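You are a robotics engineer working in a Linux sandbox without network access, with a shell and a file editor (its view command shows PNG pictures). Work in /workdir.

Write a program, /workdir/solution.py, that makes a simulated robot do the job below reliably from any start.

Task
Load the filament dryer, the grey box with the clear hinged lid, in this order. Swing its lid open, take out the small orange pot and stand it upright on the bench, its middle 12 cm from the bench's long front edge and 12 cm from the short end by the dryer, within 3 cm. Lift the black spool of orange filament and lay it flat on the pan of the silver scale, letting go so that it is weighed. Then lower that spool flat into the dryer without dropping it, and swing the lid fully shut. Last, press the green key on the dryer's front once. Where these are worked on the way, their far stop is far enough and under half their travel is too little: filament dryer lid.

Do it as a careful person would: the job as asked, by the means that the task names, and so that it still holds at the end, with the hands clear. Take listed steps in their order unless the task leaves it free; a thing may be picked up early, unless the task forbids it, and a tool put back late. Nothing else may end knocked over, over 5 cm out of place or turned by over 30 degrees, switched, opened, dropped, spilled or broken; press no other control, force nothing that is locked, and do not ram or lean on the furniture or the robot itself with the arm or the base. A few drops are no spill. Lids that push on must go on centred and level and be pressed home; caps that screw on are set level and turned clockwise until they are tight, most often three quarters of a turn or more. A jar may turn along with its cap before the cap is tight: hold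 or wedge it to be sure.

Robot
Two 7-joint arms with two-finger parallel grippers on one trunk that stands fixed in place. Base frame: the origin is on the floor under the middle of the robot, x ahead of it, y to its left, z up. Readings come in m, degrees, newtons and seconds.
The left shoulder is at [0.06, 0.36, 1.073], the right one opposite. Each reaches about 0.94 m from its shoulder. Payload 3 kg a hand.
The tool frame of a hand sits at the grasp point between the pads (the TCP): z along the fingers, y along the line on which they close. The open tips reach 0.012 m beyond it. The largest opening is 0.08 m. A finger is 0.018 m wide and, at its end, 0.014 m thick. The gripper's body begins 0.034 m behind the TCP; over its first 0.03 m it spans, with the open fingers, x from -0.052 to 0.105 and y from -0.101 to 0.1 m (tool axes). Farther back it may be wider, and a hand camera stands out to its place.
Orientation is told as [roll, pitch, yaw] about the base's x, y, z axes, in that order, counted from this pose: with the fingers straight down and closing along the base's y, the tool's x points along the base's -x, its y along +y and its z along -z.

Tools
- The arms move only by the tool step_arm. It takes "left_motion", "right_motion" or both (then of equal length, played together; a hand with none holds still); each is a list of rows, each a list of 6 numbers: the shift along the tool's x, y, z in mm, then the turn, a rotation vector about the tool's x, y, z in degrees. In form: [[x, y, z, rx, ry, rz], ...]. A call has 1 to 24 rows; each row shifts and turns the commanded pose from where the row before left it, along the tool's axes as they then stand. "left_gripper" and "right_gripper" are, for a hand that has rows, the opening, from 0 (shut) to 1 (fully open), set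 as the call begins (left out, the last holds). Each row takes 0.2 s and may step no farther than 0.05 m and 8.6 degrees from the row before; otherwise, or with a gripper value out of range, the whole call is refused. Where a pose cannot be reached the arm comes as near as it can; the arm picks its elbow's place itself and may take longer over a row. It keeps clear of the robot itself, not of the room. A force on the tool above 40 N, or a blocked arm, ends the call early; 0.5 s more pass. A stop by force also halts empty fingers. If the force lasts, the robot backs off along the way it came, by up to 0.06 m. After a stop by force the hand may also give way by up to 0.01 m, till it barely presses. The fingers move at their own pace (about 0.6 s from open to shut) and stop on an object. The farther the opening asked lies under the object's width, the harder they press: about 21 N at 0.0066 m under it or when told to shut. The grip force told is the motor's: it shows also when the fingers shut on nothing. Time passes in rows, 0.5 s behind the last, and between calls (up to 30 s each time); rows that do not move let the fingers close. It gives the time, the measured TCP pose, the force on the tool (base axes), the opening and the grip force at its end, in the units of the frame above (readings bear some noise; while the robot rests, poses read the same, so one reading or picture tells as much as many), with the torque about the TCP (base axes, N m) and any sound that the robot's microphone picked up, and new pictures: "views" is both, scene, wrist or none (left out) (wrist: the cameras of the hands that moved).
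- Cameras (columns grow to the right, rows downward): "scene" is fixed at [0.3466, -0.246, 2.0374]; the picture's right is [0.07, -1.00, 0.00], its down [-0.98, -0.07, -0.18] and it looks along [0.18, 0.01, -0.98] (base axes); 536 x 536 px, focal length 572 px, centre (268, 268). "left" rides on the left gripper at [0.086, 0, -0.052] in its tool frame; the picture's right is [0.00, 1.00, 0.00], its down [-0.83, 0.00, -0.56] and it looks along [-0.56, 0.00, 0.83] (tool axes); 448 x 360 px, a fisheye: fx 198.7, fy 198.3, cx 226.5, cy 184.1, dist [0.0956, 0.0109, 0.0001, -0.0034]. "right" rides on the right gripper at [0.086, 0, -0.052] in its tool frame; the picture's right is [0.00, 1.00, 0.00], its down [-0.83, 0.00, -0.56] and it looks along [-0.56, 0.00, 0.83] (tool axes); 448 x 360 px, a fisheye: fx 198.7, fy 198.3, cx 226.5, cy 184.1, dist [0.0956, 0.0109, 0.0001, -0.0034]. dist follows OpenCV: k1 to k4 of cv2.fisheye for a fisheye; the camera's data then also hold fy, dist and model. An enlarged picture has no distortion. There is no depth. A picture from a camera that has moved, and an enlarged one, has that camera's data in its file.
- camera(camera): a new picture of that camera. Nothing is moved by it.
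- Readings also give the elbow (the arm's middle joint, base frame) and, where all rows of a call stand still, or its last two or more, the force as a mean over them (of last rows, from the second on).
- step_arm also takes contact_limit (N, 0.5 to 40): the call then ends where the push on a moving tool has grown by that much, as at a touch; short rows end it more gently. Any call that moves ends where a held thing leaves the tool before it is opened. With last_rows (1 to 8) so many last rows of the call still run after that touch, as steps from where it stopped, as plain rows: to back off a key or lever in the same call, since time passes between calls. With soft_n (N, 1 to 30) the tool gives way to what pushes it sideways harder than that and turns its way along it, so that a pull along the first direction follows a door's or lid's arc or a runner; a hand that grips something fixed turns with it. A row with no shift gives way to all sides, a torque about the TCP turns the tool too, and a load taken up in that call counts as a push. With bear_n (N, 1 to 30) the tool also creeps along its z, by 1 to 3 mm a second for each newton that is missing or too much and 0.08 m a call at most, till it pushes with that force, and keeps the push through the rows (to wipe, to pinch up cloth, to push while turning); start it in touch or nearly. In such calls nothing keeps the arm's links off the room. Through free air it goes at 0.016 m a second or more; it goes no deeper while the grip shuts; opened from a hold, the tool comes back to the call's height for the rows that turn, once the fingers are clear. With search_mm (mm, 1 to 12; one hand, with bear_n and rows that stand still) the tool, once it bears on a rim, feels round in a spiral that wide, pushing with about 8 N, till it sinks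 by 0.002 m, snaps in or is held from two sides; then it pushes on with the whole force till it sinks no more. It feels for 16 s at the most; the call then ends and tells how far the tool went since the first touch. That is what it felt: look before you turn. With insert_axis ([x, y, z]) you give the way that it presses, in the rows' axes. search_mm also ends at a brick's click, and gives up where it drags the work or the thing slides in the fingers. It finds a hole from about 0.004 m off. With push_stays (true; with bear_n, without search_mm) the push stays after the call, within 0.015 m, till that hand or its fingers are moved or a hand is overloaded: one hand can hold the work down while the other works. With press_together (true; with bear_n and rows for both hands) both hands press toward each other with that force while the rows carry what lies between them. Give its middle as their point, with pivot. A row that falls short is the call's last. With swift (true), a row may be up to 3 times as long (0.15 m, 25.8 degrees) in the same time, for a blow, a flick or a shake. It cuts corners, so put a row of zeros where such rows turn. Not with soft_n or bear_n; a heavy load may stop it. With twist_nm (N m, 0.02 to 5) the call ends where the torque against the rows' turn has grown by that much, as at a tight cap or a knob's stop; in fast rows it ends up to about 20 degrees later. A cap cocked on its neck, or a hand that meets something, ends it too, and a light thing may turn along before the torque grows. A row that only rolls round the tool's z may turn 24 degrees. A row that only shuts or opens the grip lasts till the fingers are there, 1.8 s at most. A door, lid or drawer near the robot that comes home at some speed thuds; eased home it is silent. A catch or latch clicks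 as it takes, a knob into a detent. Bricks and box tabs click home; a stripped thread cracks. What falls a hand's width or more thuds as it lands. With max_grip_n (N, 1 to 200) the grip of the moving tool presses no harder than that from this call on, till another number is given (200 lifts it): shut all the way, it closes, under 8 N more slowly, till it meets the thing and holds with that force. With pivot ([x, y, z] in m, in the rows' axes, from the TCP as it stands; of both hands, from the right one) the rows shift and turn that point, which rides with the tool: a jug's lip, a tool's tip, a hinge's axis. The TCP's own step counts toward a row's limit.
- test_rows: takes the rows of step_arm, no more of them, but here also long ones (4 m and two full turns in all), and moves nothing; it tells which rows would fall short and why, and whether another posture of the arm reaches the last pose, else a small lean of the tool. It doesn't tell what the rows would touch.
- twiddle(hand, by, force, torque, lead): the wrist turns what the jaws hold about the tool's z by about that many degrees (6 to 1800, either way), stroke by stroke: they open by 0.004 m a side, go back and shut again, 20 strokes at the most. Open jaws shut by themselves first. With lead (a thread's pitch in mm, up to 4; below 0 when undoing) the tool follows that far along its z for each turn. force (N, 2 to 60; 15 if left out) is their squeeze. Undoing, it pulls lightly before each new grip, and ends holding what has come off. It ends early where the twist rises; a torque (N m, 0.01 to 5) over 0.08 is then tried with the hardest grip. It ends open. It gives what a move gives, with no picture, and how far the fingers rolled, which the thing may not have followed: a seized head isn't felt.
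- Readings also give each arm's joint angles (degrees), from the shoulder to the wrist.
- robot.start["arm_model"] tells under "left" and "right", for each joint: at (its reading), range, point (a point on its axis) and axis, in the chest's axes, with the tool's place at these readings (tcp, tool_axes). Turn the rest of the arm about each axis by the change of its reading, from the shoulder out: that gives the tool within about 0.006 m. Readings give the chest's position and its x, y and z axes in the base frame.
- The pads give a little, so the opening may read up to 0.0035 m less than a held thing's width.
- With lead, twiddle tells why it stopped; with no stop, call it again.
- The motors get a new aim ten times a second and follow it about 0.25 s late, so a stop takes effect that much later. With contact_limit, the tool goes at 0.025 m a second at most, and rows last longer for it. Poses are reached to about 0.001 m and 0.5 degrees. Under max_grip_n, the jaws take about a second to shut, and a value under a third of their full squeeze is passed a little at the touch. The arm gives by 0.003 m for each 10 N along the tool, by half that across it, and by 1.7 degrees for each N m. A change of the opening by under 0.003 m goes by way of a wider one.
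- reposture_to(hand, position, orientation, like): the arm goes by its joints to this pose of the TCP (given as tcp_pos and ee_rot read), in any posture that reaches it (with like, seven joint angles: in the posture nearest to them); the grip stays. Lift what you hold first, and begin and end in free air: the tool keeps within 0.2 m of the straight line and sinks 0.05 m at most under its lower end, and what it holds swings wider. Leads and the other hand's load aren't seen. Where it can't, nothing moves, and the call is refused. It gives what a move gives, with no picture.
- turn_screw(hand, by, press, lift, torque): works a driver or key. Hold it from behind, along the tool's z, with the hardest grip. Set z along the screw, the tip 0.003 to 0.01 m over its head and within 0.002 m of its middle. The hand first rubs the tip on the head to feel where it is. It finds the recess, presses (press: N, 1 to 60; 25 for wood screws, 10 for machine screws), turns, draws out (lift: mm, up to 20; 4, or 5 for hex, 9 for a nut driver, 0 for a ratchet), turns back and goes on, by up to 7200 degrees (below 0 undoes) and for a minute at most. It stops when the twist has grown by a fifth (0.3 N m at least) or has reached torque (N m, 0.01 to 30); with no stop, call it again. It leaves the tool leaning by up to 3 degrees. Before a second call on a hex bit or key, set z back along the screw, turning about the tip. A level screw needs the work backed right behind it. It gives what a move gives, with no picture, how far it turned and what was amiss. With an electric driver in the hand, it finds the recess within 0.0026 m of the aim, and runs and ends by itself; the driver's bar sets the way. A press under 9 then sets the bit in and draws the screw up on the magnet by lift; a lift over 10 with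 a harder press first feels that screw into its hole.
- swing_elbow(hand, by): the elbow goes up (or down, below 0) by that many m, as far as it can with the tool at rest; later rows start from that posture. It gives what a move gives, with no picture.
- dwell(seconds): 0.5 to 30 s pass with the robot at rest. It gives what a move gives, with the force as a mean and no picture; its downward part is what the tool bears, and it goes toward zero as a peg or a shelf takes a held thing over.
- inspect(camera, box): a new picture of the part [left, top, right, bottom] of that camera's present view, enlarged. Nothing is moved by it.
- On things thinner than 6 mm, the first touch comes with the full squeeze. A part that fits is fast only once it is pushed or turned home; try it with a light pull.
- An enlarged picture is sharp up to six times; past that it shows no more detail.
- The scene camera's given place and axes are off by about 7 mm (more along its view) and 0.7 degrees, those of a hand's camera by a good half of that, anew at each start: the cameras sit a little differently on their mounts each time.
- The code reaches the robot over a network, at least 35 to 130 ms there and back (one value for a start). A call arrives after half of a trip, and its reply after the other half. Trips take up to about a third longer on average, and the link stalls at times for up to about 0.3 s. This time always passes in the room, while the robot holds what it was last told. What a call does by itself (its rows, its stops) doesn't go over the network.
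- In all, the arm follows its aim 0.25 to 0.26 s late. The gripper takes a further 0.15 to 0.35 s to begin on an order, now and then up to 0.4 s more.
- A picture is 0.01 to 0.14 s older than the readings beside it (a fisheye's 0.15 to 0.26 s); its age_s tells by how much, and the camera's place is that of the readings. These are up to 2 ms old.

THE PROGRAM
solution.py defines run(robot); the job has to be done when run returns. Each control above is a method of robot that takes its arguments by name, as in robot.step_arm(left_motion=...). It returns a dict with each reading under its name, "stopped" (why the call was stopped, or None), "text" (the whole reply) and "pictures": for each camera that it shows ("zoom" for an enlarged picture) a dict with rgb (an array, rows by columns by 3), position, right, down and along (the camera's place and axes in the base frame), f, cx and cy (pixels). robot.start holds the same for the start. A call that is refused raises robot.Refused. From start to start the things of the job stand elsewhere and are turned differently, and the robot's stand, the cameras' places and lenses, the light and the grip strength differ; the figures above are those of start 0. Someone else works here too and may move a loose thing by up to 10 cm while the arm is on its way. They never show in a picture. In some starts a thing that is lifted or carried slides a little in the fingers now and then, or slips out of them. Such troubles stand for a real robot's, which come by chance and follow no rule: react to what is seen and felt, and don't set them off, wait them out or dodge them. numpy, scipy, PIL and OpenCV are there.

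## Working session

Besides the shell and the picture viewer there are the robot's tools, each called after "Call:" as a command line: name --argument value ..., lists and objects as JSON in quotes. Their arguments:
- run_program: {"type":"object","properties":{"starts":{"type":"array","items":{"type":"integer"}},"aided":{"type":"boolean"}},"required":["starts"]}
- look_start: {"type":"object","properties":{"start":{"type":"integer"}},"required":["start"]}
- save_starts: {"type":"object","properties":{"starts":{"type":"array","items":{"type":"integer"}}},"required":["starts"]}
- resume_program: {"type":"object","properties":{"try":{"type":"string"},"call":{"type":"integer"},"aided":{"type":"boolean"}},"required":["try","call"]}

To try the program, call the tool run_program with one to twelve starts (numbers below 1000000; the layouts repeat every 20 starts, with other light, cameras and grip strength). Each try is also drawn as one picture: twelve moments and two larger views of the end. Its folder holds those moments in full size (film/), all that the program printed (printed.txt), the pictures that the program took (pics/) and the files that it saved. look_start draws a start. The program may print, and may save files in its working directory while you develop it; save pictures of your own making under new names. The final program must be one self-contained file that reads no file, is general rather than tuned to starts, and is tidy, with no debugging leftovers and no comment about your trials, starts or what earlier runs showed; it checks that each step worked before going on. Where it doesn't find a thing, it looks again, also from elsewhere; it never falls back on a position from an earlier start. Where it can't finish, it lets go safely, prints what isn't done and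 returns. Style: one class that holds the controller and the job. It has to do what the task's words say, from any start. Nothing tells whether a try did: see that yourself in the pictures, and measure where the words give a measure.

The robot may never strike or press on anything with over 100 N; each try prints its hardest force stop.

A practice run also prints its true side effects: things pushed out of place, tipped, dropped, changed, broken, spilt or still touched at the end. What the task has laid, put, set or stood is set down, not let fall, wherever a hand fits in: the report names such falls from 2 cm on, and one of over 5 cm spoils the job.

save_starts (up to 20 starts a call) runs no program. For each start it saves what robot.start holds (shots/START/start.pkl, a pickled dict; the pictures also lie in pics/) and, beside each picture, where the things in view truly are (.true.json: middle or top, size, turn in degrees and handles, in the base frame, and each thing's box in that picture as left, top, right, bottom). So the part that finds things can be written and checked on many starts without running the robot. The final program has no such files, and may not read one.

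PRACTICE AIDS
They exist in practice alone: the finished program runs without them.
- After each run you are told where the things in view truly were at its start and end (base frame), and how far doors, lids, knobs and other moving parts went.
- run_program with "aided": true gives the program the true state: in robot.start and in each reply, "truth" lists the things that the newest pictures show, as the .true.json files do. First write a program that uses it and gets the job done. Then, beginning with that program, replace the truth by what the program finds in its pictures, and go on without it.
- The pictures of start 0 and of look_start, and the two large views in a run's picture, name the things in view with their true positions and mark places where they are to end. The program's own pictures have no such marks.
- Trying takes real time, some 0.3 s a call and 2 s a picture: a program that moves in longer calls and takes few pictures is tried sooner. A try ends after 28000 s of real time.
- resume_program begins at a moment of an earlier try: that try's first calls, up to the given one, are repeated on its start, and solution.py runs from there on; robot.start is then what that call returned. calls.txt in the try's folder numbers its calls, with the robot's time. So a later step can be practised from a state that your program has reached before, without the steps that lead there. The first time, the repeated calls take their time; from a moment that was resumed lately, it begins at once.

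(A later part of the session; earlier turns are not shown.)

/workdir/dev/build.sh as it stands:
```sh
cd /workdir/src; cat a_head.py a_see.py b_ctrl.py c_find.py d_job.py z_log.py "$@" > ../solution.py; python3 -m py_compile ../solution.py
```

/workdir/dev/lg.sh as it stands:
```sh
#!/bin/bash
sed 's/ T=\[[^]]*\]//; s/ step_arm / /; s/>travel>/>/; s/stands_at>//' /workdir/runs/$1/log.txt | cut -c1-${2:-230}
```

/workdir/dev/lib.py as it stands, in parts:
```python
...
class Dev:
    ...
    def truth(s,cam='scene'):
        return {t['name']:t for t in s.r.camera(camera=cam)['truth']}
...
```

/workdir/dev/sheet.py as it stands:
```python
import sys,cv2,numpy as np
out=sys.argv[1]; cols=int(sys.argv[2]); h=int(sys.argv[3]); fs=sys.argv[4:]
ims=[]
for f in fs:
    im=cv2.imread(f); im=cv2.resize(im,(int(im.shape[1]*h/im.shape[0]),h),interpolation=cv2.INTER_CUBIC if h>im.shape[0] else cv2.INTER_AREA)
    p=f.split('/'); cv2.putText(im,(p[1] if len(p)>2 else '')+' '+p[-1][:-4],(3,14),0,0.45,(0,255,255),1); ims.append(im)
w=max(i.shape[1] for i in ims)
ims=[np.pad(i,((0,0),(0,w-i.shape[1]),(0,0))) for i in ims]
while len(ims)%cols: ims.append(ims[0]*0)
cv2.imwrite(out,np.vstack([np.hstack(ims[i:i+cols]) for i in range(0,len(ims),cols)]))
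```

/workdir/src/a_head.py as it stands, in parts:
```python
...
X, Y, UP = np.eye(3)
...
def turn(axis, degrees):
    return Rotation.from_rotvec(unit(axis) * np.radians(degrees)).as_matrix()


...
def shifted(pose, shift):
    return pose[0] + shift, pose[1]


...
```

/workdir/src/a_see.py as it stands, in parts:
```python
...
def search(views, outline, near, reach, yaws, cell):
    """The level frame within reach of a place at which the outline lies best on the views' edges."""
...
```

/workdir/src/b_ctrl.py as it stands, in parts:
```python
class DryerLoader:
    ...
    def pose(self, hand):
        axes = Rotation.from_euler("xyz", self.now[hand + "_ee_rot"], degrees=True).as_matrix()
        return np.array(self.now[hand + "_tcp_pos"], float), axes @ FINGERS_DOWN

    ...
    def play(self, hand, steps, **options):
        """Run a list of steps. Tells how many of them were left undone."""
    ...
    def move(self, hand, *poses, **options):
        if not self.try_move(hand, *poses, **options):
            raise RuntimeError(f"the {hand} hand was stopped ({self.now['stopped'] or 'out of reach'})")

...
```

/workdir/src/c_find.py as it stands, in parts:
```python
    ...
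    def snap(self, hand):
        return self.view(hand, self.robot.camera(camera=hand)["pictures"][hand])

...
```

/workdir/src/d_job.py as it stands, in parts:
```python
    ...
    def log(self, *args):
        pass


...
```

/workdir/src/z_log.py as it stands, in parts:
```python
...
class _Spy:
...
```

```bash
cd /workdir; cat > dev/sum.py <<'E'
import sys, re, json, glob, numpy as np
for d in sorted(sum((glob.glob('runs/'+a) for a in sys.argv[1:]), [])):
    L = open(d+'/log.txt').read().split('\n')
    out = [d[5:]]
    sh = {}
    prev = None
    for l in L:
        m = re.match(r'\s+# (pot\?|spool\?|pot|spool|scale|bench corner|dryer\*|lid|display|plan|turn) (.*) share (\S+)', l)
        if m:
            k = m[1]
            if k == 'plan': sh.setdefault(k, []).append(re.sub(r"[' ]|trueNone", '', m[2]).replace('true','').replace('None','')); continue
            if k == 'turn': continue
            if k == 'display': sh.setdefault(k, []).append(m[2][:4]); continue
            e = re.search(r'err \[(.*?)\]', m[2])
            err = f"/{np.linalg.norm(eval(e[1])):.0f}" if e else ''
            sh.setdefault(k, []).append(m[3][1:] + err if m[3][0]=='0' else '1.0'+err)
    print(out[0], ' | '.join(f"{k} {' '.join(v)}" for k, v in sh.items()))
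    for l in L:
        if re.search(r"\[['\"]", l) and not re.search(r'let_go|press_key', l): 
            t = l[l.index(' q=['):]; t = t[t.index(']')+1:]
            if re.search('stop|heard|left the|reach|short', t): print('     ', l.split(' ')[0], l.split(' ')[1][-40:], t[:200])
    # touch heights
    print('      touch', [(re.search(r'p=\[.*?, .*?, (.*?)\]', l)[1], re.search(r'w=(\S+)', l)[1]) for l in L if 'carry>let_go step_arm' in l and 'row' in l])
    try:
        T = json.load(open(d+'/truth.json')); last = {}
        for n, st, tr in T:
            for t in tr:
                if 'pot' in t['name'] or 'spool' in t['name'] or 'pan' in t['name'] or 'well' in t['name']:
                    c = np.array(t.get('centre', t.get('top')))
                    if t['name'] in last and np.linalg.norm(c-last[t['name']]) > 0.004: print('      moved', n, '>'.join(st), t['name'][-8:], last[t['name']], c, t.get('tilt'))
                    last[t['name']] = c
    except FileNotFoundError: pass
E
python3 dev/sum.py '036*' '035*19' '035*9' '035*3' '035*5' | cut -c1-420
```

```text
035_start13 dryer* .94/1 | lid .18 .33 .81 .77 .69 .12 .33 | bench corner .70 | pot 1.0/2 .47/13 1.0/1 .53/19 1.0/1 .66/2 1.0/1 1.0/1 .68/2 1.0/1 .69/1 1.0/1 .66/2 1.0/1 1.0/1 .67/2 1.0/1 .44/13 1.0/1 .74/2 1.0/1 1.0/1 .73/2 1.0/1 .75/2 1.0/1 1.0/1 | plan (right,6,0,160,130) (right,6,0,165,130) (right,6,0,165,130) (right,6,0,160,130) (right,6,0,160,130) (right,6,0,160,130) (right,6,0,160,130) (right,6,0,160,130) (rig
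      touch [('0.8183', '0.034/0.0'), ('0.8411', '0.0266/0.2'), ('0.8576', '0.028/0.1')]
      moved 107 pot_stands>stands_at>find>zoom cant pot [ 0.877 -0.41   0.824] [ 0.414 -0.028  0.79 ] 0
      moved 131 spool_is_on_scale>stands_at>find>zoom nt spool [0.604 0.195 0.792] [ 0.824 -0.044  0.81 ] 0
      moved 152 spool_is_in_dryer>stands_at>find>zoom nt spool [ 0.824 -0.044  0.81 ] [ 0.908 -0.436  0.826] 0
035_start19 dryer* .92/0 | lid .17 .35 .82 .80 .53 .07 .35 | bench corner .74 | pot 1.0/1 .79/2 1.0/1 1.0/1 | plan (right,6,0,160,130) (left,20,0,130,180) (right,16,0,130,160) | scale .90/1 | spool .76/2 .69/2 .91/2 .91/2 .78/2 .91/2 | display 0.99 0.33
      touch [('0.8167', '0.0336/0.1'), ('0.8417', '0.0259/0.1'), ('0.8579', '0.0262/0.0')]
      moved 58 pot_stands>stands_at>find>zoom cant pot [ 0.877 -0.41   0.824] [ 0.411 -0.029  0.79 ] 0
      moved 81 spool_is_on_scale>stands_at>find>zoom nt spool [0.74  0.267 0.792] [ 0.826 -0.044  0.81 ] 0
      moved 101 spool_is_in_dryer>stands_at>find>zoom nt spool [ 0.826 -0.044  0.81 ] [ 0.907 -0.439  0.826] 0
035_start19 dryer* .92/0 | lid .17 .35 .82 .80 .53 .07 .35 | bench corner .74 | pot 1.0/1 .79/2 1.0/1 1.0/1 | plan (right,6,0,160,130) (left,20,0,130,180) (right,16,0,130,160) | scale .90/1 | spool .76/2 .69/2 .91/2 .91/2 .78/2 .91/2 | display 0.99 0.33
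      touch [('0.8167', '0.0336/0.1'), ('0.8417', '0.0259/0.1'), ('0.8579', '0.0262/0.0')]
      moved 58 pot_stands>stands_at>find>zoom cant pot [ 0.877 -0.41   0.824] [ 0.411 -0.029  0.79 ] 0
      moved 81 spool_is_on_scale>stands_at>find>zoom nt spool [0.74  0.267 0.792] [ 0.826 -0.044  0.81 ] 0
      moved 101 spool_is_in_dryer>stands_at>find>zoom nt spool [ 0.826 -0.044  0.81 ] [ 0.907 -0.439  0.826] 0
035_start3 dryer* .94/1 | lid .18 .35 .82 .74 .61 .12 .36 | bench corner .77 | pot 1.0/2 .52/18 1.0/1 .61/19 1.0/1 .48/17 1.0/1 1.0/1 .70/2 1.0/1 .72/1 1.0/1 .73/1 1.0/1 1.0/1 .76/2 1.0/1 1.0/1 | plan (right,6,0,160,130) (right,6,0,160,130) (right,6,0,160,130) (right,6,0,160,130) (right,6,0,160,130) (right,6,0,160,130) (right,6,0,160,130) (left,20,0,130,180) (right,16,0,130,160) | scale .87/1 | spool .81/1 .76/1 .91/
      touch [('0.8166', '0.0348/0.1'), ('0.8411', '0.0271/0.1'), ('0.8585', '0.0273/0.0')]
      moved 88 pot_stands>stands_at>find>zoom cant pot [ 0.877 -0.41   0.824] [ 0.411 -0.027  0.79 ] 0
      moved 112 spool_is_on_scale>stands_at>find>zoom nt spool [0.667 0.3   0.792] [ 0.823 -0.043  0.81 ] 0
      moved 132 spool_is_in_dryer>stands_at>find>zoom nt spool [ 0.823 -0.043  0.81 ] [ 0.906 -0.439  0.826] 0
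035_start5 dryer* .96/0 | lid .18 .39 .73 .86 .62 .13 .45 | bench corner .79 | pot 1.0/2 .77/2 1.0/1 1.0/1 | plan (right,6,0,155,130) (left,20,0,130,180) (right,16,0,130,160) | scale .90/1 | spool .79/3 .73/1 .87/2 .87/2 .78/2 .83/2 | display 1.0  0.98
      touch [('0.8157', '0.0329/0.1'), ('0.8421', '0.0252/0.1'), ('0.8587', '0.0262/0.0')]
      moved 58 pot_stands>stands_at>find>zoom cant pot [ 0.877 -0.41   0.824] [ 0.412 -0.029  0.79 ] 0
      moved 80 spool_is_on_scale>stands_at>find>zoom nt spool [0.708 0.274 0.792] [ 0.824 -0.044  0.81 ] 0
      moved 101 spool_is_in_dryer>stands_at>find>zoom nt spool [ 0.824 -0.044  0.81 ] [ 0.906 -0.437  0.826] 0
035_start9 dryer* .96/1 | lid .22 .53 .94 .93 .64 .06 .48 | bench corner .75 | pot 1.0/1 .68/2 1.0/1 .73/2 .99/1 .77/3 1.0/1 1.0/1 | plan (right,9,0,150,130) (right,9,0,150,130) (right,9,0,150,130) (right,22,0,170,130) (right,18,0,130,170) | scale .94/1 | spool .75/2 .79/2 .87/2 .86/2 .79/2 .83/1 | display 1.0  0.26
      touch [('0.8178', '0.0328/0.0'), ('0.8415', '0.0263/0.1'), ('0.8577', '0.0257/0.1')]
      moved 72 pot_stands>stands_at>find>zoom cant pot [ 0.877 -0.481  0.824] [ 0.414 -0.1    0.79 ] 0
      moved 98 spool_is_on_scale>stands_at>find>zoom nt spool [0.705 0.214 0.792] [ 0.825 -0.115  0.81 ] 0
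      moved 121 spool_is_in_dryer>stands_at>find>zoom nt spool [ 0.825 -0.115  0.81 ] [ 0.906 -0.511  0.826] 0
036_start14 dryer* .92/0 | bench corner .78 | lid .18 .35 .74 .78 .76 .79 .70 .10 .35 | pot 1.0/1 1.0/1 1.0/1 | plan (right,6,0,160,130) (left,22,0,130,160) (right,16,0,130,160) | pot? .81/2 | spool .80/3 .90/2 .91/2 .89/2 | scale .94/1 | spool? .68/2 .37/3 | display 0.99 0.35
      touch [('0.817', '0.0352/0.0'), ('0.8416', '0.0284/0.1')]
      moved 63 pot_stands>stands_at>find>zoom cant pot [ 0.877 -0.41   0.824] [ 0.413 -0.027  0.79 ] 0
      moved 90 spool_is_on_scale>stands_at>find>zoom nt spool [0.758 0.337 0.792] [ 0.824 -0.047  0.81 ] 0
      moved 110 spool_is_in_dryer>stands_at>find>zoom nt spool [ 0.824 -0.047  0.81 ] [ 0.91  -0.442  0.826] 0
036_start21 dryer* .94/0 | bench corner .79 | lid .19 .32 .82 .83 .83 .82 .67 .13 .31 | pot 1.0/1 1.0/0 1.0/0 | plan (right,6,0,160,130) (right,8,0,130,170) (right,16,0,130,160) | pot? .81/2 | spool .82/1 .89/2 .89/2 .85/2 | scale .92/1 | spool? .79/2 .44/2 | display 0.99 0.30
      touch [('0.816', '0.0349/0.1'), ('0.8412', '0.0265/0.1'), ('0.8578', '0.0271/0.0')]
      moved 60 pot_stands>stands_at>find>zoom cant pot [ 0.877 -0.41   0.824] [ 0.411 -0.027  0.79 ] 0
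      moved 81 spool_is_on_scale>stands_at>find>zoom nt spool [0.62  0.18  0.792] [ 0.824 -0.045  0.81 ] 0
      moved 104 spool_is_in_dryer>stands_at>find>zoom nt spool [ 0.824 -0.045  0.81 ] [ 0.904 -0.438  0.826] 0
036_start22 dryer* .96/1 | bench corner .70 | lid .23 .41 .81 .79 .78 .84 .67 .13 .36 | pot 1.0/1 1.0/0 1.0/1 | plan (right,6,0,160,130) (right,10,0,130,145) (right,16,0,130,160) | pot? .66/2 | spool .87/2 .87/2 .88/2 .86/1 | scale .92/0 | spool? .63/2 .42/2 | display 0.99 0.37
      132 shut_lid>follow_lid>feel_along  ['heard: thud']
      touch [('0.8162', '0.0337/0.1'), ('0.8415', '0.0265/0.0'), ('0.8578', '0.0271/0.1')]
      moved 62 pot_stands>stands_at>find>zoom cant pot [ 0.877 -0.41   0.824] [ 0.413 -0.027  0.79 ] 0
      moved 85 spool_is_on_scale>stands_at>find>zoom nt spool [0.633 0.22  0.792] [ 0.826 -0.042  0.81 ] 0
      moved 109 spool_is_in_dryer>stands_at>find>zoom nt spool [ 0.826 -0.042  0.81 ] [ 0.905 -0.436  0.826] 0
036_start24 dryer* .96/0 | bench corner .76 | lid .17 .36 .84 .76 .82 .81 .63 .08 .36 | pot 1.0/1 1.0/1 1.0/1 | plan (right,6,0,130,130) (right,0,0,130,130) (right,6,0,130,170) | pot? .76/2 | spool .84/1 .87/2 .87/2 .85/2 | scale .89/1 | spool? .73/1 .41/2 | display 1.0  0.34
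      touch [('0.8165', '0.0332/0.2'), ('0.839', '0.0251/0.0'), ('0.8562', '0.0254/0.0')]
      moved 64 pot_stands>stands_at>find>zoom cant pot [ 0.842 -0.445  0.824] [ 0.373 -0.062  0.79 ] 0
      moved 87 spool_is_on_scale>stands_at>find>zoom nt spool [0.601 0.157 0.792] [ 0.79  -0.079  0.81 ] 0
      moved 110 spool_is_in_dryer>stands_at>find>zoom nt spool [ 0.79  -0.079  0.81 ] [ 0.869 -0.474  0.826] 0
036_start26 dryer* .94/1 | bench corner .75 | lid .23 .37 .82 .82 .84 .83 .59 .16 .30 | pot 1.0/1 1.0/1 1.0/1 | plan (right,6,0,160,130) (right,8,0,130,175) (right,16,0,130,160) | pot? .68/2 | spool .83/1 .87/2 .88/2 .85/1 | scale .85/1 | spool? .76/1 .40/2 | display 0.99 0.32
      28 open_lid>follow_lid>feel_along  ["stopped in row 17 (right hand): the force on the tool changed by as much as was asked; the commanded pose now lies on the row's line, as far along as the tool got"]
      touch [('0.8183', '0.0346/0.0'), ('0.8428', '0.0265/0.0'), ('0.8569', '0.0272/0.1')]
      moved 66 pot_stands>stands_at>find>zoom cant pot [ 0.877 -0.41   0.824] [ 0.411 -0.028  0.79 ] 0
      moved 92 spool_is_on_scale>stands_at>find>zoom nt spool [0.584 0.157 0.792] [ 0.825 -0.043  0.81 ] 0
      moved 113 spool_is_in_dryer>stands_at>find>zoom nt spool [ 0.825 -0.043  0.81 ] [ 0.904 -0.438  0.826] 0
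036_start27 dryer* .95/1 | bench corner .69 | lid .16 .42 .81 .82 .81 .80 .59 .13 .47 | pot 1.0/1 1.0/1 1.0/1 | plan (right,6,0,165,130) (right,8,0,130,180) (right,16,0,130,160) | pot? .82/1 | spool .73/1 .87/1 .87/1 .81/0 | scale .89/1 | spool? .74/1 .54/2 | display 0.99 0.30
      touch [('0.8174', '0.0343/0.0'), ('0.8418', '0.0269/0.0'), ('0.8585', '0.027/0.0')]
      moved 60 pot_stands>stands_at>find>zoom cant pot [ 0.877 -0.41   0.824] [ 0.413 -0.028  0.79 ] 0
      moved 83 spool_is_on_scale>stands_at>find>zoom nt spool [0.529 0.109 0.792] [ 0.823 -0.044  0.81 ] 0
      moved 105 spool_is_in_dryer>stands_at>find>zoom nt spool [ 0.823 -0.044  0.81 ] [ 0.904 -0.437  0.826] 0
036_start28 dryer* .92/1 | bench corner .77 | lid .18 .35 .79 .77 .80 .82 .72 .12 .34 | pot 1.0/1 1.0/1 1.0/1 | plan (right,6,0,160,130) (right,8,0,130,170) (right,16,0,130,160) | pot? .70/2 | spool .79/3 .91/2 .91/2 .87/2 | scale .90/1 | spool? .64/2 .43/2 | display 0.99 0.31
      touch [('0.8168', '0.0344/0.0'), ('0.8404', '0.0267/0.1'), ('0.8578', '0.0281/0.1')]
      moved 64 pot_stands>stands_at>find>zoom cant pot [ 0.877 -0.41   0.824] [ 0.414 -0.027  0.79 ] 0
      moved 87 spool_is_on_scale>stands_at>find>zoom nt spool [0.637 0.216 0.792] [ 0.826 -0.043  0.81 ] 0
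      moved 110 spool_is_in_dryer>stands_at>find>zoom nt spool [ 0.826 -0.043  0.81 ] [ 0.904 -0.436  0.826] 0
036_start30 dryer* .94/1 | bench corner .71 | lid .17 .43 .81 .82 .83 .80 .67 .11 .37 | pot 1.0/1 1.0/1 1.0/1 | plan (right,6,0,160,130) (right,12,0,155,135) (right,16,0,130,160) | pot? .81/1 | spool .83/1 .87/2 .89/2 .85/2 | scale .93/1 | spool? .78/2 .51/2 | display 0.99 0.35
      touch [('0.8164', '0.0354/0.0'), ('0.8428', '0.0285/0.1'), ('0.858', '0.0279/0.3')]
      moved 60 pot_stands>stands_at>find>zoom cant pot [ 0.877 -0.41   0.824] [ 0.413 -0.027  0.79 ] 0
      moved 85 spool_is_on_scale>stands_at>find>zoom nt spool [0.682 0.198 0.792] [ 0.821 -0.043  0.81 ] 0
      moved 109 spool_is_in_dryer>stands_at>find>zoom nt spool [ 0.821 -0.043  0.81 ] [ 0.905 -0.44   0.826] 0
036_start31 dryer* .92/1 | bench corner .76 | lid .19 .25 .56 .66 .49 .70 .61 .10 .33 | pot 1.0/1 1.0/1 1.0/1 | plan (right,6,0,130,130) (right,0,0,130,130) (right,6,0,130,170) | pot? .77/2 | spool .79/2 .88/2 .87/2 .86/2 | scale .91/2 | spool? .72/1 .41/2 | display 1.0  0.34
      touch [('0.816', '0.0346/0.0'), ('0.8404', '0.0278/0.1'), ('0.8569', '0.0273/0.0')]
      moved 60 pot_stands>stands_at>find>zoom cant pot [ 0.841 -0.445  0.824] [ 0.376 -0.064  0.79 ] 0
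      moved 81 spool_is_on_scale>stands_at>find>zoom nt spool [0.565 0.172 0.792] [ 0.789 -0.083  0.81 ] 0
      moved 104 spool_is_in_dryer>stands_at>find>zoom nt spool [ 0.789 -0.083  0.81 ] [ 0.868 -0.474  0.826] 0
036_start32 dryer* .92/1 | bench corner .70 | lid .16 .34 .77 .70 .82 .79 .60 .11 .34 | pot .88/1 1.0/1 1.0/1 | plan (right,6,0,190,130) (left,22,0,130,160) (right,16,0,130,160) | pot? .64/2 | spool .76/2 .89/2 .89/2 .86/1 | scale .88/2 | spool? .70/1 .44/2 | display 1.0  0.36
      touch [('0.8156', '0.0333/0.0'), ('0.8419', '0.0259/0.1'), ('0.8571', '0.0254/0.1')]
      moved 38 lid_is_open>find_lid>find>zoom cant pot [ 0.877 -0.41   0.824] [ 0.867 -0.483  0.824] 0
      moved 66 pot_stands>stands_at>find>zoom cant pot [ 0.867 -0.483  0.824] [ 0.408 -0.031  0.79 ] 0
      moved 91 spool_is_on_scale>stands_at>find>zoom nt spool [0.713 0.282 0.792] [ 0.823 -0.044  0.81 ] 0
      moved 115 spool_is_in_dryer>stands_at>find>zoom nt spool [ 0.823 -0.044  0.81 ] [ 0.905 -0.437  0.826] 0
```

View /workdir/runs/036_start14/film.png

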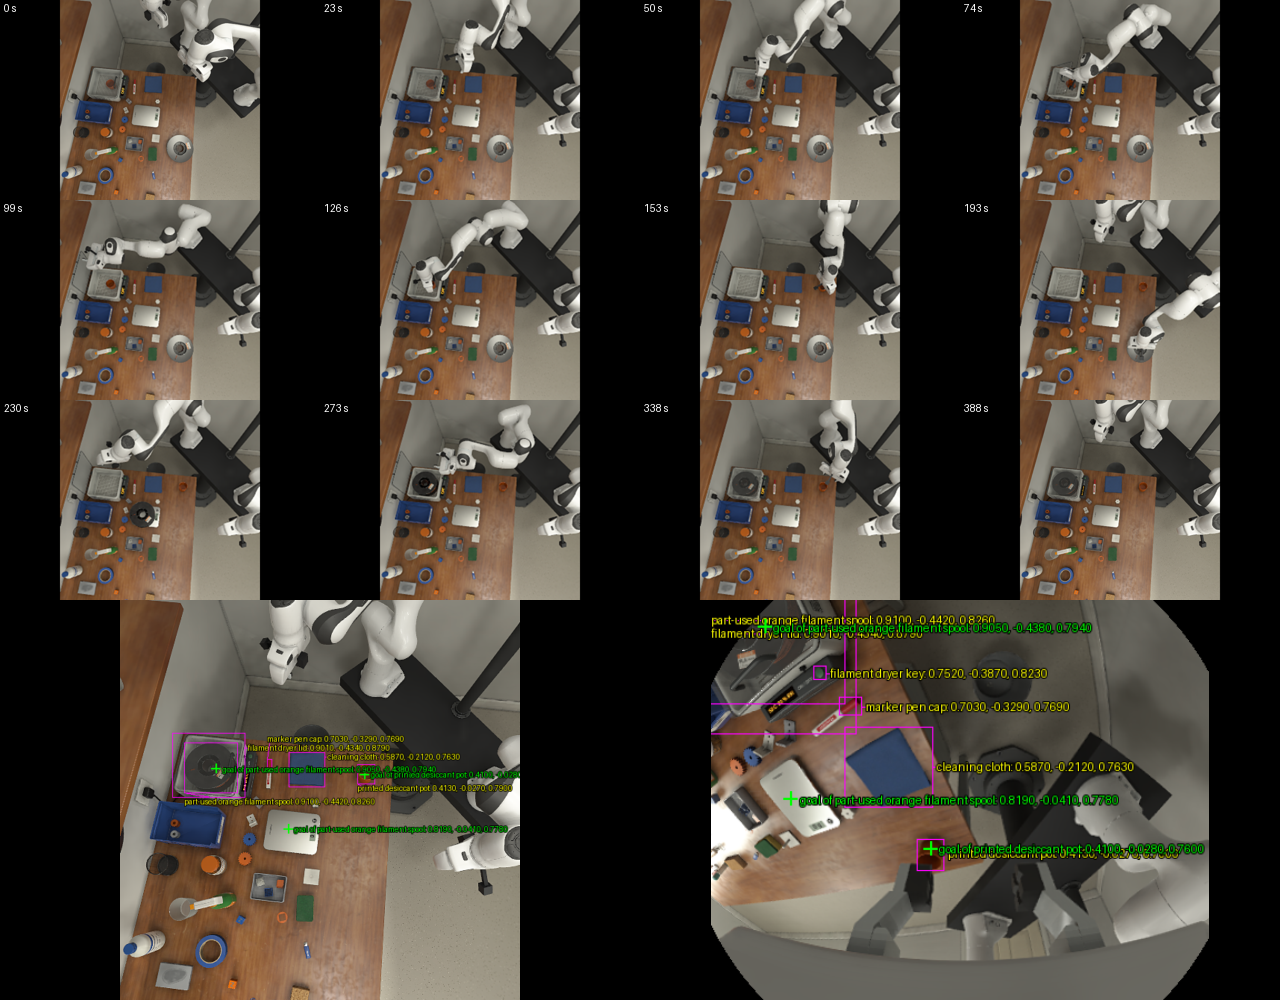

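```bash
cd /workdir; dev/lg.sh 036_start14 330 | grep -n 'load_spool>carry' | cut -c1-330; echo; dev/lg.sh 035_start5 300 | tail -18; echo; dev/lg.sh 036_start22 250 | grep shut_lid; ls runs/035_start5/pics/*.png | tail -3
```

```text
128:97 load_spool>carry>pick_up>glide r t=235.8 p=[0.8245, -0.0467, 0.8744] F=[0.5, -0.3, 0.5] w=0.0/25.6 q=[23, 64, 4, 50, -19, 57, -119] 
129:98 load_spool>carry>pick_up>snap camera
131:99 load_spool>carry>pick_up r t=236.8 p=[0.8246, -0.0465, 0.8656] F=[-0.1, -0.6, 1.1] w=0.0/26.1 q=[23, 64, 4, 50, -19, 57, -119] 
132:100 load_spool>carry>pick_up r t=238.8 p=[0.8251, -0.0452, 0.8416] F=[0.0, 0.5, 0.6] w=0.0/26.2 q=[23, 67, 4, 48, -20, 56, -119] 
133:101 load_spool>carry>pick_up>set_fingers r t=245.0 p=[0.8249, -0.0462, 0.8405] F=[-1.3, -2.4, -0.1] w=0.0287/0.0 q=[23, 67, 4, 48, -20, 56, -119] 
134:102 load_spool>carry r t=246.4 p=[0.8241, -0.0454, 0.8801] F=[-0.4, 0.2, -9.4] w=0.0288/0.0 q=[23, 63, 4, 50, -20, 58, -119] 
135:103 load_spool>carry r t=251.5 p=[0.9063, -0.4346, 0.9476] F=[0.6, 0.4, -9.2] w=0.0289/0.0 q=[-6, 63, 5, 42, -12, 60, -155] 
136:104 load_spool>carry>settle r t=252.4 p=[0.9046, -0.4387, 0.9484] F=[0.6, 0.5, -9.4] w=0.0289/0.1 q=[-6, 62, 5, 44, -12, 59, -155] 
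137:105 load_spool>carry>settle r t=253.5 p=[0.9046, -0.4384, 0.9489] F=[0.3, 0.4, -9.9] w=0.0289/0.1 q=[-6, 62, 5, 43, -11, 61, -155] 
138:106 load_spool>carry r t=257.0 p=[0.9054, -0.4404, 0.8761] F=[0.5, -0.5, -8.3] w=0.0291/0.0 q=[-7, 68, 5, 44, -12, 54, -154] 
139:107 load_spool>carry>let_go>set_fingers r t=259.2 p=[0.9047, -0.4398, 0.8783] F=[-0.2, 0.0, 0.5] w=0.0001/28.4 q=[-7, 67, 5, 44, -12, 54, -154] 
140:108 load_spool>carry>let_go r t=260.4 p=[0.9053, -0.44, 0.9132] F=[0.8, -0.5, 0.1] w=0.0001/28.5 q=[-7, 65, 5, 44, -12, 57, -155] 

    # pot [0.4109, -0.0297, 0.7602] yaw 0.00 err [-1.1, -0.7, 0.2] tilt 0 share 1.00
134 dryer_is_on>glide r t=326.1 p=[0.5688, -0.1976, 0.9865] F=[-0.2, 0.0, 0.3] w=0.0396/0.0 q=[39, 1, -18, 134, -35, 39, -22] 
135 dryer_is_on>glide r t=331.6 p=[0.7596, -0.37, 0.9214] F=[0.0, 0.0, 0.8] w=0.0396/0.0 q=[35, 35, -37, 110, -35, 18, 84] 
136 dryer_is_on>glide r t=332.7 p=[0.7669, -0.3706, 0.8893] F=[0.6, -0.2, 0.4] w=0.0396/0.1 q=[34, 40, -37, 108, -34, 16, 85] 
137 dryer_is_on>snap camera
    # display 1.0 true None share 0.00
138 press_key>settle r t=333.8 p=[0.7672, -0.3688, 0.8917] F=[-0.1, 0.4, 0.0] w=0.0396/0.1 q=[34, 39, -36, 108, -34, 16, 85] 
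139 press_key>settle r t=334.7 p=[0.7675, -0.3672, 0.8906] F=[-0.3, -0.1, -0.9] w=0.0396/0.1 q=[34, 40, -37, 108, -34, 16, 85] 
140 press_key>settle r t=335.7 p=[0.7674, -0.3672, 0.8907] F=[0.2, 0.1, 0.2] w=0.0396/0.1 q=[34, 40, -37, 108, -34, 16, 85] 
141 press_key r t=338.1 p=[0.7673, -0.3675, 0.8469] F=[0.3, 0.1, -0.3] w=0.0396/0.0 q=[34, 46, -37, 106, -34, 12, 88] 
142 press_key r t=340.0 p=[0.7679, -0.3673, 0.8373] F=[-0.9, 0.4, 6.4] w=0.04/0.7 q=[34, 47, -37, 106, -34, 12, 88] ['heard: click']
143 press_key r t=341.0 p=[0.7672, -0.369, 0.8868] F=[0.4, -0.3, 0.2] w=0.04/0.2 q=[35, 40, -38, 108, -34, 15, 85] 
144 dryer_is_on>glide r t=343.4 p=[0.7649, -0.368, 0.8906] F=[-0.3, -1.3, 0.3] w=0.04/0.0 q=[35, 40, -38, 109, -33, 15, 85] 
145 dryer_is_on>snap camera
    # display 0.987652599811554 true None share 1.00
146 park>glide r t=349.0 p=[0.51, -0.3966, 1.1277] F=[-0.2, 0.2, 0.6] w=0.04/0.1 q=[38, -27, -36, 133, -21, 67, -83] 
147 park>glide r t=350.4 p=[0.4777, -0.4003, 1.1479] F=[0.2, -0.1, -0.5] w=0.04/0.0 q=[40, -33, -38, 132, -20, 76, -102] 
148 park>reposture reposture_to r t=352.3 p=[0.4802, -0.3996, 1.1526] F=[0.1, 0.0, -0.3] w=0.04/0.0 q=[-2, -25, -3, 132, -2, 73, -118] 

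114 shut_lid>reposture reposture_to r t=265.5 p=[0.7343, -0.4411, 1.0257] F=[0.2, -0.6, 0.6] w=0.0802/0.0 q=[70, 91, -95, 116, -74, -4, -17] 
115 shut_lid r t=267.4 p=[0.8384, -0.547, 1.039] F=[0.3, -0.4, -0.8] w=0.0402/0.0 q=[43, 80, -87, 88, -86, 4, -13] 
116 shut_lid>snap camera
117 shut_lid r t=269.3 p=[0.8717, -0.5793, 1.0418] F=[-1.2, -0.4, -0.3] w=0.0402/0.0 q=[34, 78, -83, 78, -82, 6, -21] 
118 shut_lid>settle r t=270.3 p=[0.8742, -0.5805, 1.0428] F=[0.1, -0.3, 0.7] w=0.0402/0.0 q=[34, 78, -83, 77, -81, 6, -22] 
119 shut_lid>settle r t=272.1 p=[0.8731, -0.5816, 1.0425] F=[-0.5, -0.1, 0.9] w=0.0402/0.0 q=[34, 78, -82, 78, -80, 7, -23] 
120 shut_lid>settle r t=273.1 p=[0.8737, -0.5809, 1.0433] F=[1.0, 0.2, 0.3] w=0.0402/0.1 q=[34, 78, -83, 77, -81, 6, -22] 
121 shut_lid r t=274.9 p=[0.8934, -0.6009, 1.0469] F=[0.5, 0.9, -0.1] w=0.0402/0.0 q=[27, 77, -79, 70, -78, 8, -28] 
122 shut_lid>set_fingers r t=279.4 p=[0.8933, -0.601, 1.0466] F=[0.5, -0.5, -0.4] w=0.0031/5.1 q=[27, 77, -79, 70, -78, 8, -28] 
123 shut_lid>feel_along r t=283.6 p=[0.8338, -0.5415, 1.0141] F=[-3.0, -0.5, 1.6] w=0.0031/5.8 q=[44, 87, -76, 88, -90, 46, -4] 
124 shut_lid>follow_lid>set_fingers r t=285.8 p=[0.8348, -0.5411, 1.0135] F=[-0.5, -0.1, -0.6] w=0.0495/0.0 q=[44, 87, -76, 88, -91, 45, -3] 
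125 shut_lid>follow_lid>feel_along r t=292.9 p=[0.7963, -0.4739, 1.0454] F=[0.0, 0.7, -0.8] w=0.0497/0.0 q=[57, 68, -81, 102, -92, 14, -102] 
126 shut_lid>follow_lid>feel_along r t=298.3 p=[0.8592, -0.3913, 1.0102] F=[-0.1, 1.1, -0.8] w=0.0497/0.0 q=[51, 66, -68, 89, -74, 25, -129] 
127 shut_lid>follow_lid>set_fingers r t=300.5 p=[0.8596, -0.3915, 1.0107] F=[-0.6, -0.1, -0.8] w=0.0199/0.8 q=[51, 66, -68, 88, -74, 25, -129] 
128 shut_lid>follow_lid>feel_along r t=301.9 p=[0.8604, -0.3934, 1.0105] F=[-0.1, 0.7, -0.7] w=0.02/0.9 q=[46, 58, -61, 89, -68, 22, -143] 
129 shut_lid>follow_lid>set_fingers r t=303.7 p=[0.8606, -0.3932, 1.0113] F=[-0.5, -0.3, -0.8] w=0.0134/0.5 q=[46, 58, -61, 89, -68, 22, -143] 
130 shut_lid>follow_lid>feel_along r t=305.7 p=[0.8671, -0.3992, 1.0035] F=[-1.3, 0.5, -0.1] w=0.0128/0.1 q=[28, 44, -37, 86, -48, 25, -178] 
131 shut_lid>follow_lid>set_fingers r t=307.5 p=[0.8676, -0.3992, 1.0028] F=[-1.2, -0.9, -1.0] w=0.06/0.1 q=[28, 44, -37, 86, -47, 24, -178] 
132 shut_lid>follow_lid>feel_along r t=315.3 p=[0.8155, -0.3471, 0.8736] F=[-4.4, 1.5, -0.4] w=0.0598/0.0 q=[29, 47, -31, 95, -43, 21, -174] ['heard: thud']
133 shut_lid>follow_lid>feel_along r t=316.7 p=[0.8056, -0.3373, 0.874] F=[0.7, 1.1, -0.8] w=0.0606/0.1 q=[31, 46, -32, 97, -45, 21, -173] 
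134 shut_lid r t=317.9 p=[0.792, -0.3249, 0.9153] F=[-0.7, 0.3, -0.3] w=0.0606/0.0 q=[34, 40, -33, 101, -44, 24, -175] 
runs/035_start5/pics/165_zoom.png
runs/035_start5/pics/169_right.png
runs/035_start5/pics/178_right.png
```

```bash
cd /workdir; python3 dev/sheet.py /tmp/s.png 2 600 runs/035_start5/pics/169_right.png runs/035_start5/pics/178_right.png $(ls runs/036_start22/pics/*_right.png | tail -2); ls runs/035_start5 runs/035_start5/film
```

```text
runs/035_start5:
calls.txt
film
film.png
log.txt
pics
printed.txt
solution.py
truth.json

runs/035_start5/film:
00_0s.png
01_23s.png
02_47s.png
03_68s.png
04_93s.png
05_115s.png
06_146s.png
07_176s.png
08_208s.png
09_250s.png
10_301s.png
11_352s.png
```

View /tmp/s.png

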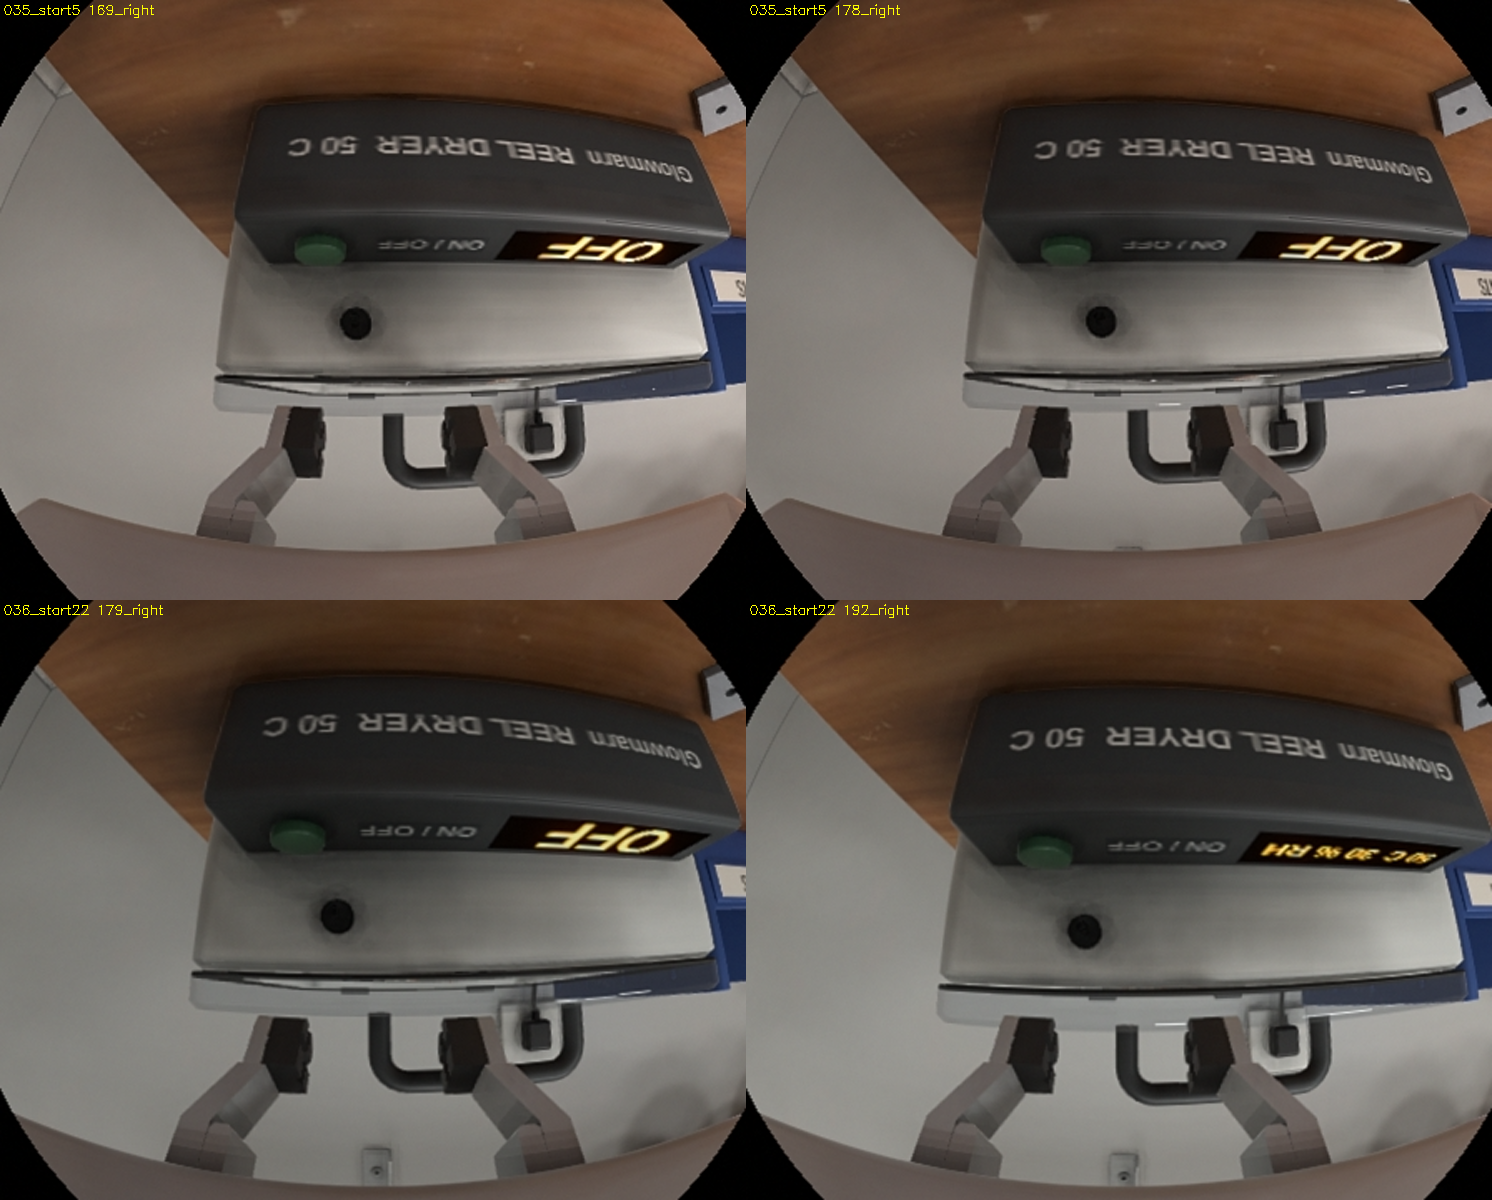

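View /workdir/runs/035_start5/film.png

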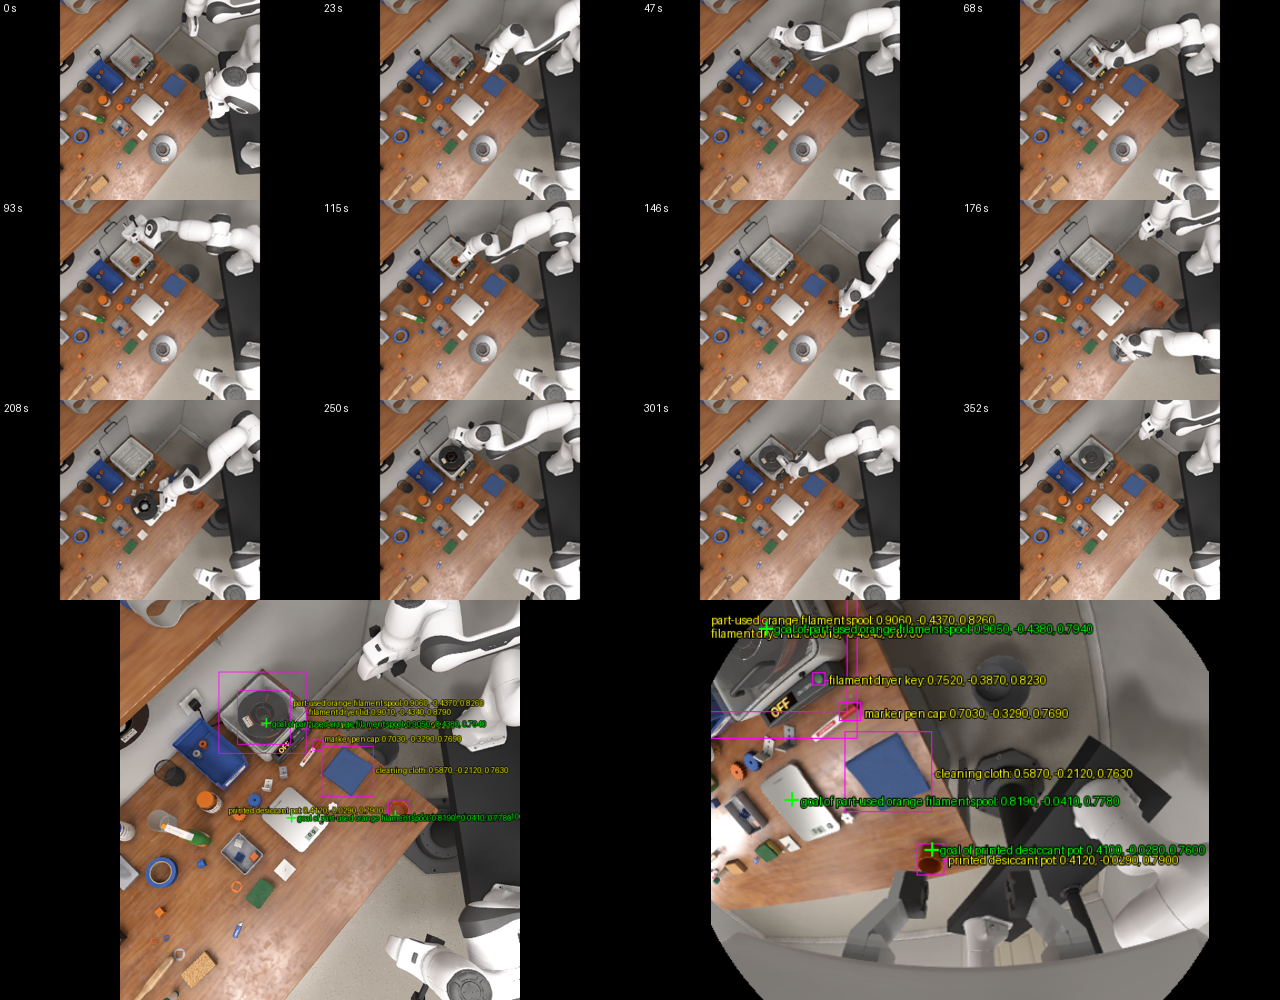

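```bash
cd /workdir; cat dev/e40.py | head -40; for r in runs/035* runs/036*; do grep -E '^[0-9]+ press_key step_arm' $r/log.txt | sed -E 's/ T=\[[^]]*\]//; s/q=\[[^]]*\]//; s/ press_key step_arm r//' | head -2 | tr '\n' ' ' | cut -c1-260; echo; done; sed -n 138,144p runs/035_start5/calls.txt
```

```text
def run(robot):
    import pickle
    s=DryerLoader(_Spy(robot)); s.bench_z=0.76; h='right'; s.parked={'left'}
    s.frames['dryer']=np.array([0.8698,-0.4736,0.76]),turn(UP,45); s.camera_at[h]=CAMERA_AT+[-0.0003,-0.0014,0.0019]
    V=[]
    for tgt,d,roll in (([0,0.03,0.09],0.31,70),([0,0.0,0.16],0.33,70),([0,0.0,0.16],0.33,100),([0,0.0,0.16],0.33,155),([0,0.03,0.09],0.31,155)):
        s.travel(h,s.look_pose(h,s.on_dryer(np.array(tgt)),d,roll)); V.append(s.snap(h))
    pickle.dump(V,open('V.pkl','wb'))
191 t=415.2 p=[0.7693, -0.3682, 0.8463] F=[0.5, -0.1, 0.2] w=0.0399/0.0   192 t=417.2 p=[0.769, -0.3679, 0.8375] F=[-1.6, -0.3, 6.3] w=0.0403/1.2  ['heard: click'] 


136 t=334.2 p=[0.7678, -0.366, 0.8463] F=[0.1, 0.0, -0.1] w=0.0398/0.1   137 t=336.2 p=[0.7683, -0.3666, 0.8372] F=[-0.1, -0.2, 5.0] w=0.0401/0.3  ['heard: click'] 

172 t=390.9 p=[0.7683, -0.3676, 0.8456] F=[0.0, 0.2, -0.7] w=0.0401/0.1   173 t=393.0 p=[0.7681, -0.3675, 0.8376] F=[-1.1, -0.3, 5.2] w=0.0401/1.2  ['heard: click'] 

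141 t=338.1 p=[0.7673, -0.3675, 0.8469] F=[0.3, 0.1, -0.3] w=0.0396/0.0   142 t=340.0 p=[0.7679, -0.3673, 0.8373] F=[-0.9, 0.4, 6.4] w=0.04/0.7  ['heard: click'] 

158 t=367.3 p=[0.7683, -0.4384, 0.845] F=[0.1, 0.6, 0.3] w=0.0398/0.2   159 t=369.3 p=[0.7683, -0.4383, 0.8375] F=[-0.9, -0.2, 6.0] w=0.0399/0.7  ['heard: click'] 

147 t=355.3 p=[0.7669, -0.3679, 0.8451] F=[-0.1, 0.3, 0.0] w=0.0399/0.1   148 t=357.3 p=[0.7668, -0.3676, 0.8373] F=[0.2, 0.3, 5.9] w=0.0399/0.1  ['heard: click'] 

143 t=338.5 p=[0.7668, -0.3695, 0.8467] F=[-0.2, -0.7, -0.3] w=0.0396/0.0   144 t=340.5 p=[0.7671, -0.3693, 0.8375] F=[-0.2, -0.4, 5.6] w=0.0397/0.2  ['heard: click'] 

149 t=352.4 p=[0.7707, -0.3679, 0.8454] F=[-0.5, 0.6, -0.1] w=0.0399/0.0   150 t=354.4 p=[0.7706, -0.3676, 0.8374] F=[-1.2, -0.3, 5.9] w=0.0399/0.7  ['heard: click'] 

149 t=353.0 p=[0.7326, -0.403, 0.8447] F=[0.9, 0.1, 0.3] w=0.0398/0.1   150 t=355.0 p=[0.7326, -0.4032, 0.8377] F=[0.8, 1.3, 6.3] w=0.0398/0.2  ['heard: click'] 

152 t=349.3 p=[0.7691, -0.3692, 0.8464] F=[-0.3, 0.4, -0.3] w=0.0396/0.1   153 t=351.2 p=[0.7693, -0.369, 0.8373] F=[-0.5, -0.2, 7.0] w=0.0397/0.4  ['heard: click'] 

142 t=350.9 p=[0.7693, -0.3689, 0.8456] F=[0.6, 0.1, 0.5] w=0.0398/0.1   143 t=353.0 p=[0.7692, -0.3686, 0.8377] F=[0.0, 1.0, 6.0] w=0.0398/0.4  ['heard: click'] 

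146 t=354.0 p=[0.7676, -0.3688, 0.8449] F=[-0.7, -1.3, 0.7] w=0.04/0.1   147 t=356.0 p=[0.7676, -0.3682, 0.8376] F=[1.0, 0.5, 6.1] w=0.04/0.2  ['heard: click'] 

148 t=360.6 p=[0.7683, -0.3677, 0.8446] F=[-0.3, 0.2, -0.3] w=0.0397/0.0   149 t=362.6 p=[0.7685, -0.3678, 0.8375] F=[-0.5, 0.3, 5.4] w=0.0397/0.4  ['heard: click'] 

142 t=338.8 p=[0.7321, -0.4047, 0.8452] F=[0.0, 0.6, 0.9] w=0.0398/0.0   143 t=340.7 p=[0.7317, -0.4045, 0.8376] F=[-0.1, -0.1, 7.1] w=0.0398/0.0  ['heard: click'] 

153 t=360.9 p=[0.7674, -0.3698, 0.8443] F=[1.0, 0.6, -0.4] w=0.04/0.1   154 t=362.9 p=[0.7677, -0.37, 0.8376] F=[0.3, -0.3, 7.4] w=0.04/0.0  ['heard: click'] 

138 333.8 s step_arm
139 334.7 s step_arm
140 335.7 s step_arm
141 338.1 s step_arm
142 340.0 s step_arm
143 341.0 s step_arm
144 343.4 s step_arm
```

```bash
cd /workdir; cat > dev/e41.py <<'E'


def run(robot):
    s=DryerLoader(_Spy(robot)); h='right'; s.bench_z=0.76
    s.frames['dryer']=np.array([0.905,-0.438,0.76]),turn(UP,45)
    top=s.aim[h]
    def show(tag):
        v=s.snap(h); cv2.imwrite(f'd_{tag}.png', v['rgb'][100:220,200:448,::-1])
    for d in list(np.arange(3,12.1,0.5))+list(np.arange(11.5,2.9,-0.5)):
        s.play(h,[shifted(top,-d*0.001*UP)]*3)
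        print(d, s.now['right_tcp_pos'], s.now['right_ft_force'], [l for l in s.now['text'].split('\n') if 'heard' in l])
    s.move(h,shifted(top,0.04*UP),rest=2); show('a')
    for k in range(6):
        s.move(h,shifted(top,0.001*k*UP),rest=2)
        down = s.aim[h][1].T @ -UP
        s.play(h,[s.aim[h]]*7,bear_n=6,insert_axis=down.tolist())
        print('bear',k,s.now['right_tcp_pos'], s.now['right_ft_force'], [l for l in s.now['text'].split('\n') if 'heard' in l])
        s.aim[h]=s.pose(h); s.move(h,shifted(top,0.04*UP),rest=2); show(f'b{k}')
E
bash dev/build.sh ../dev/e41.py
```

```text
(no output)
```

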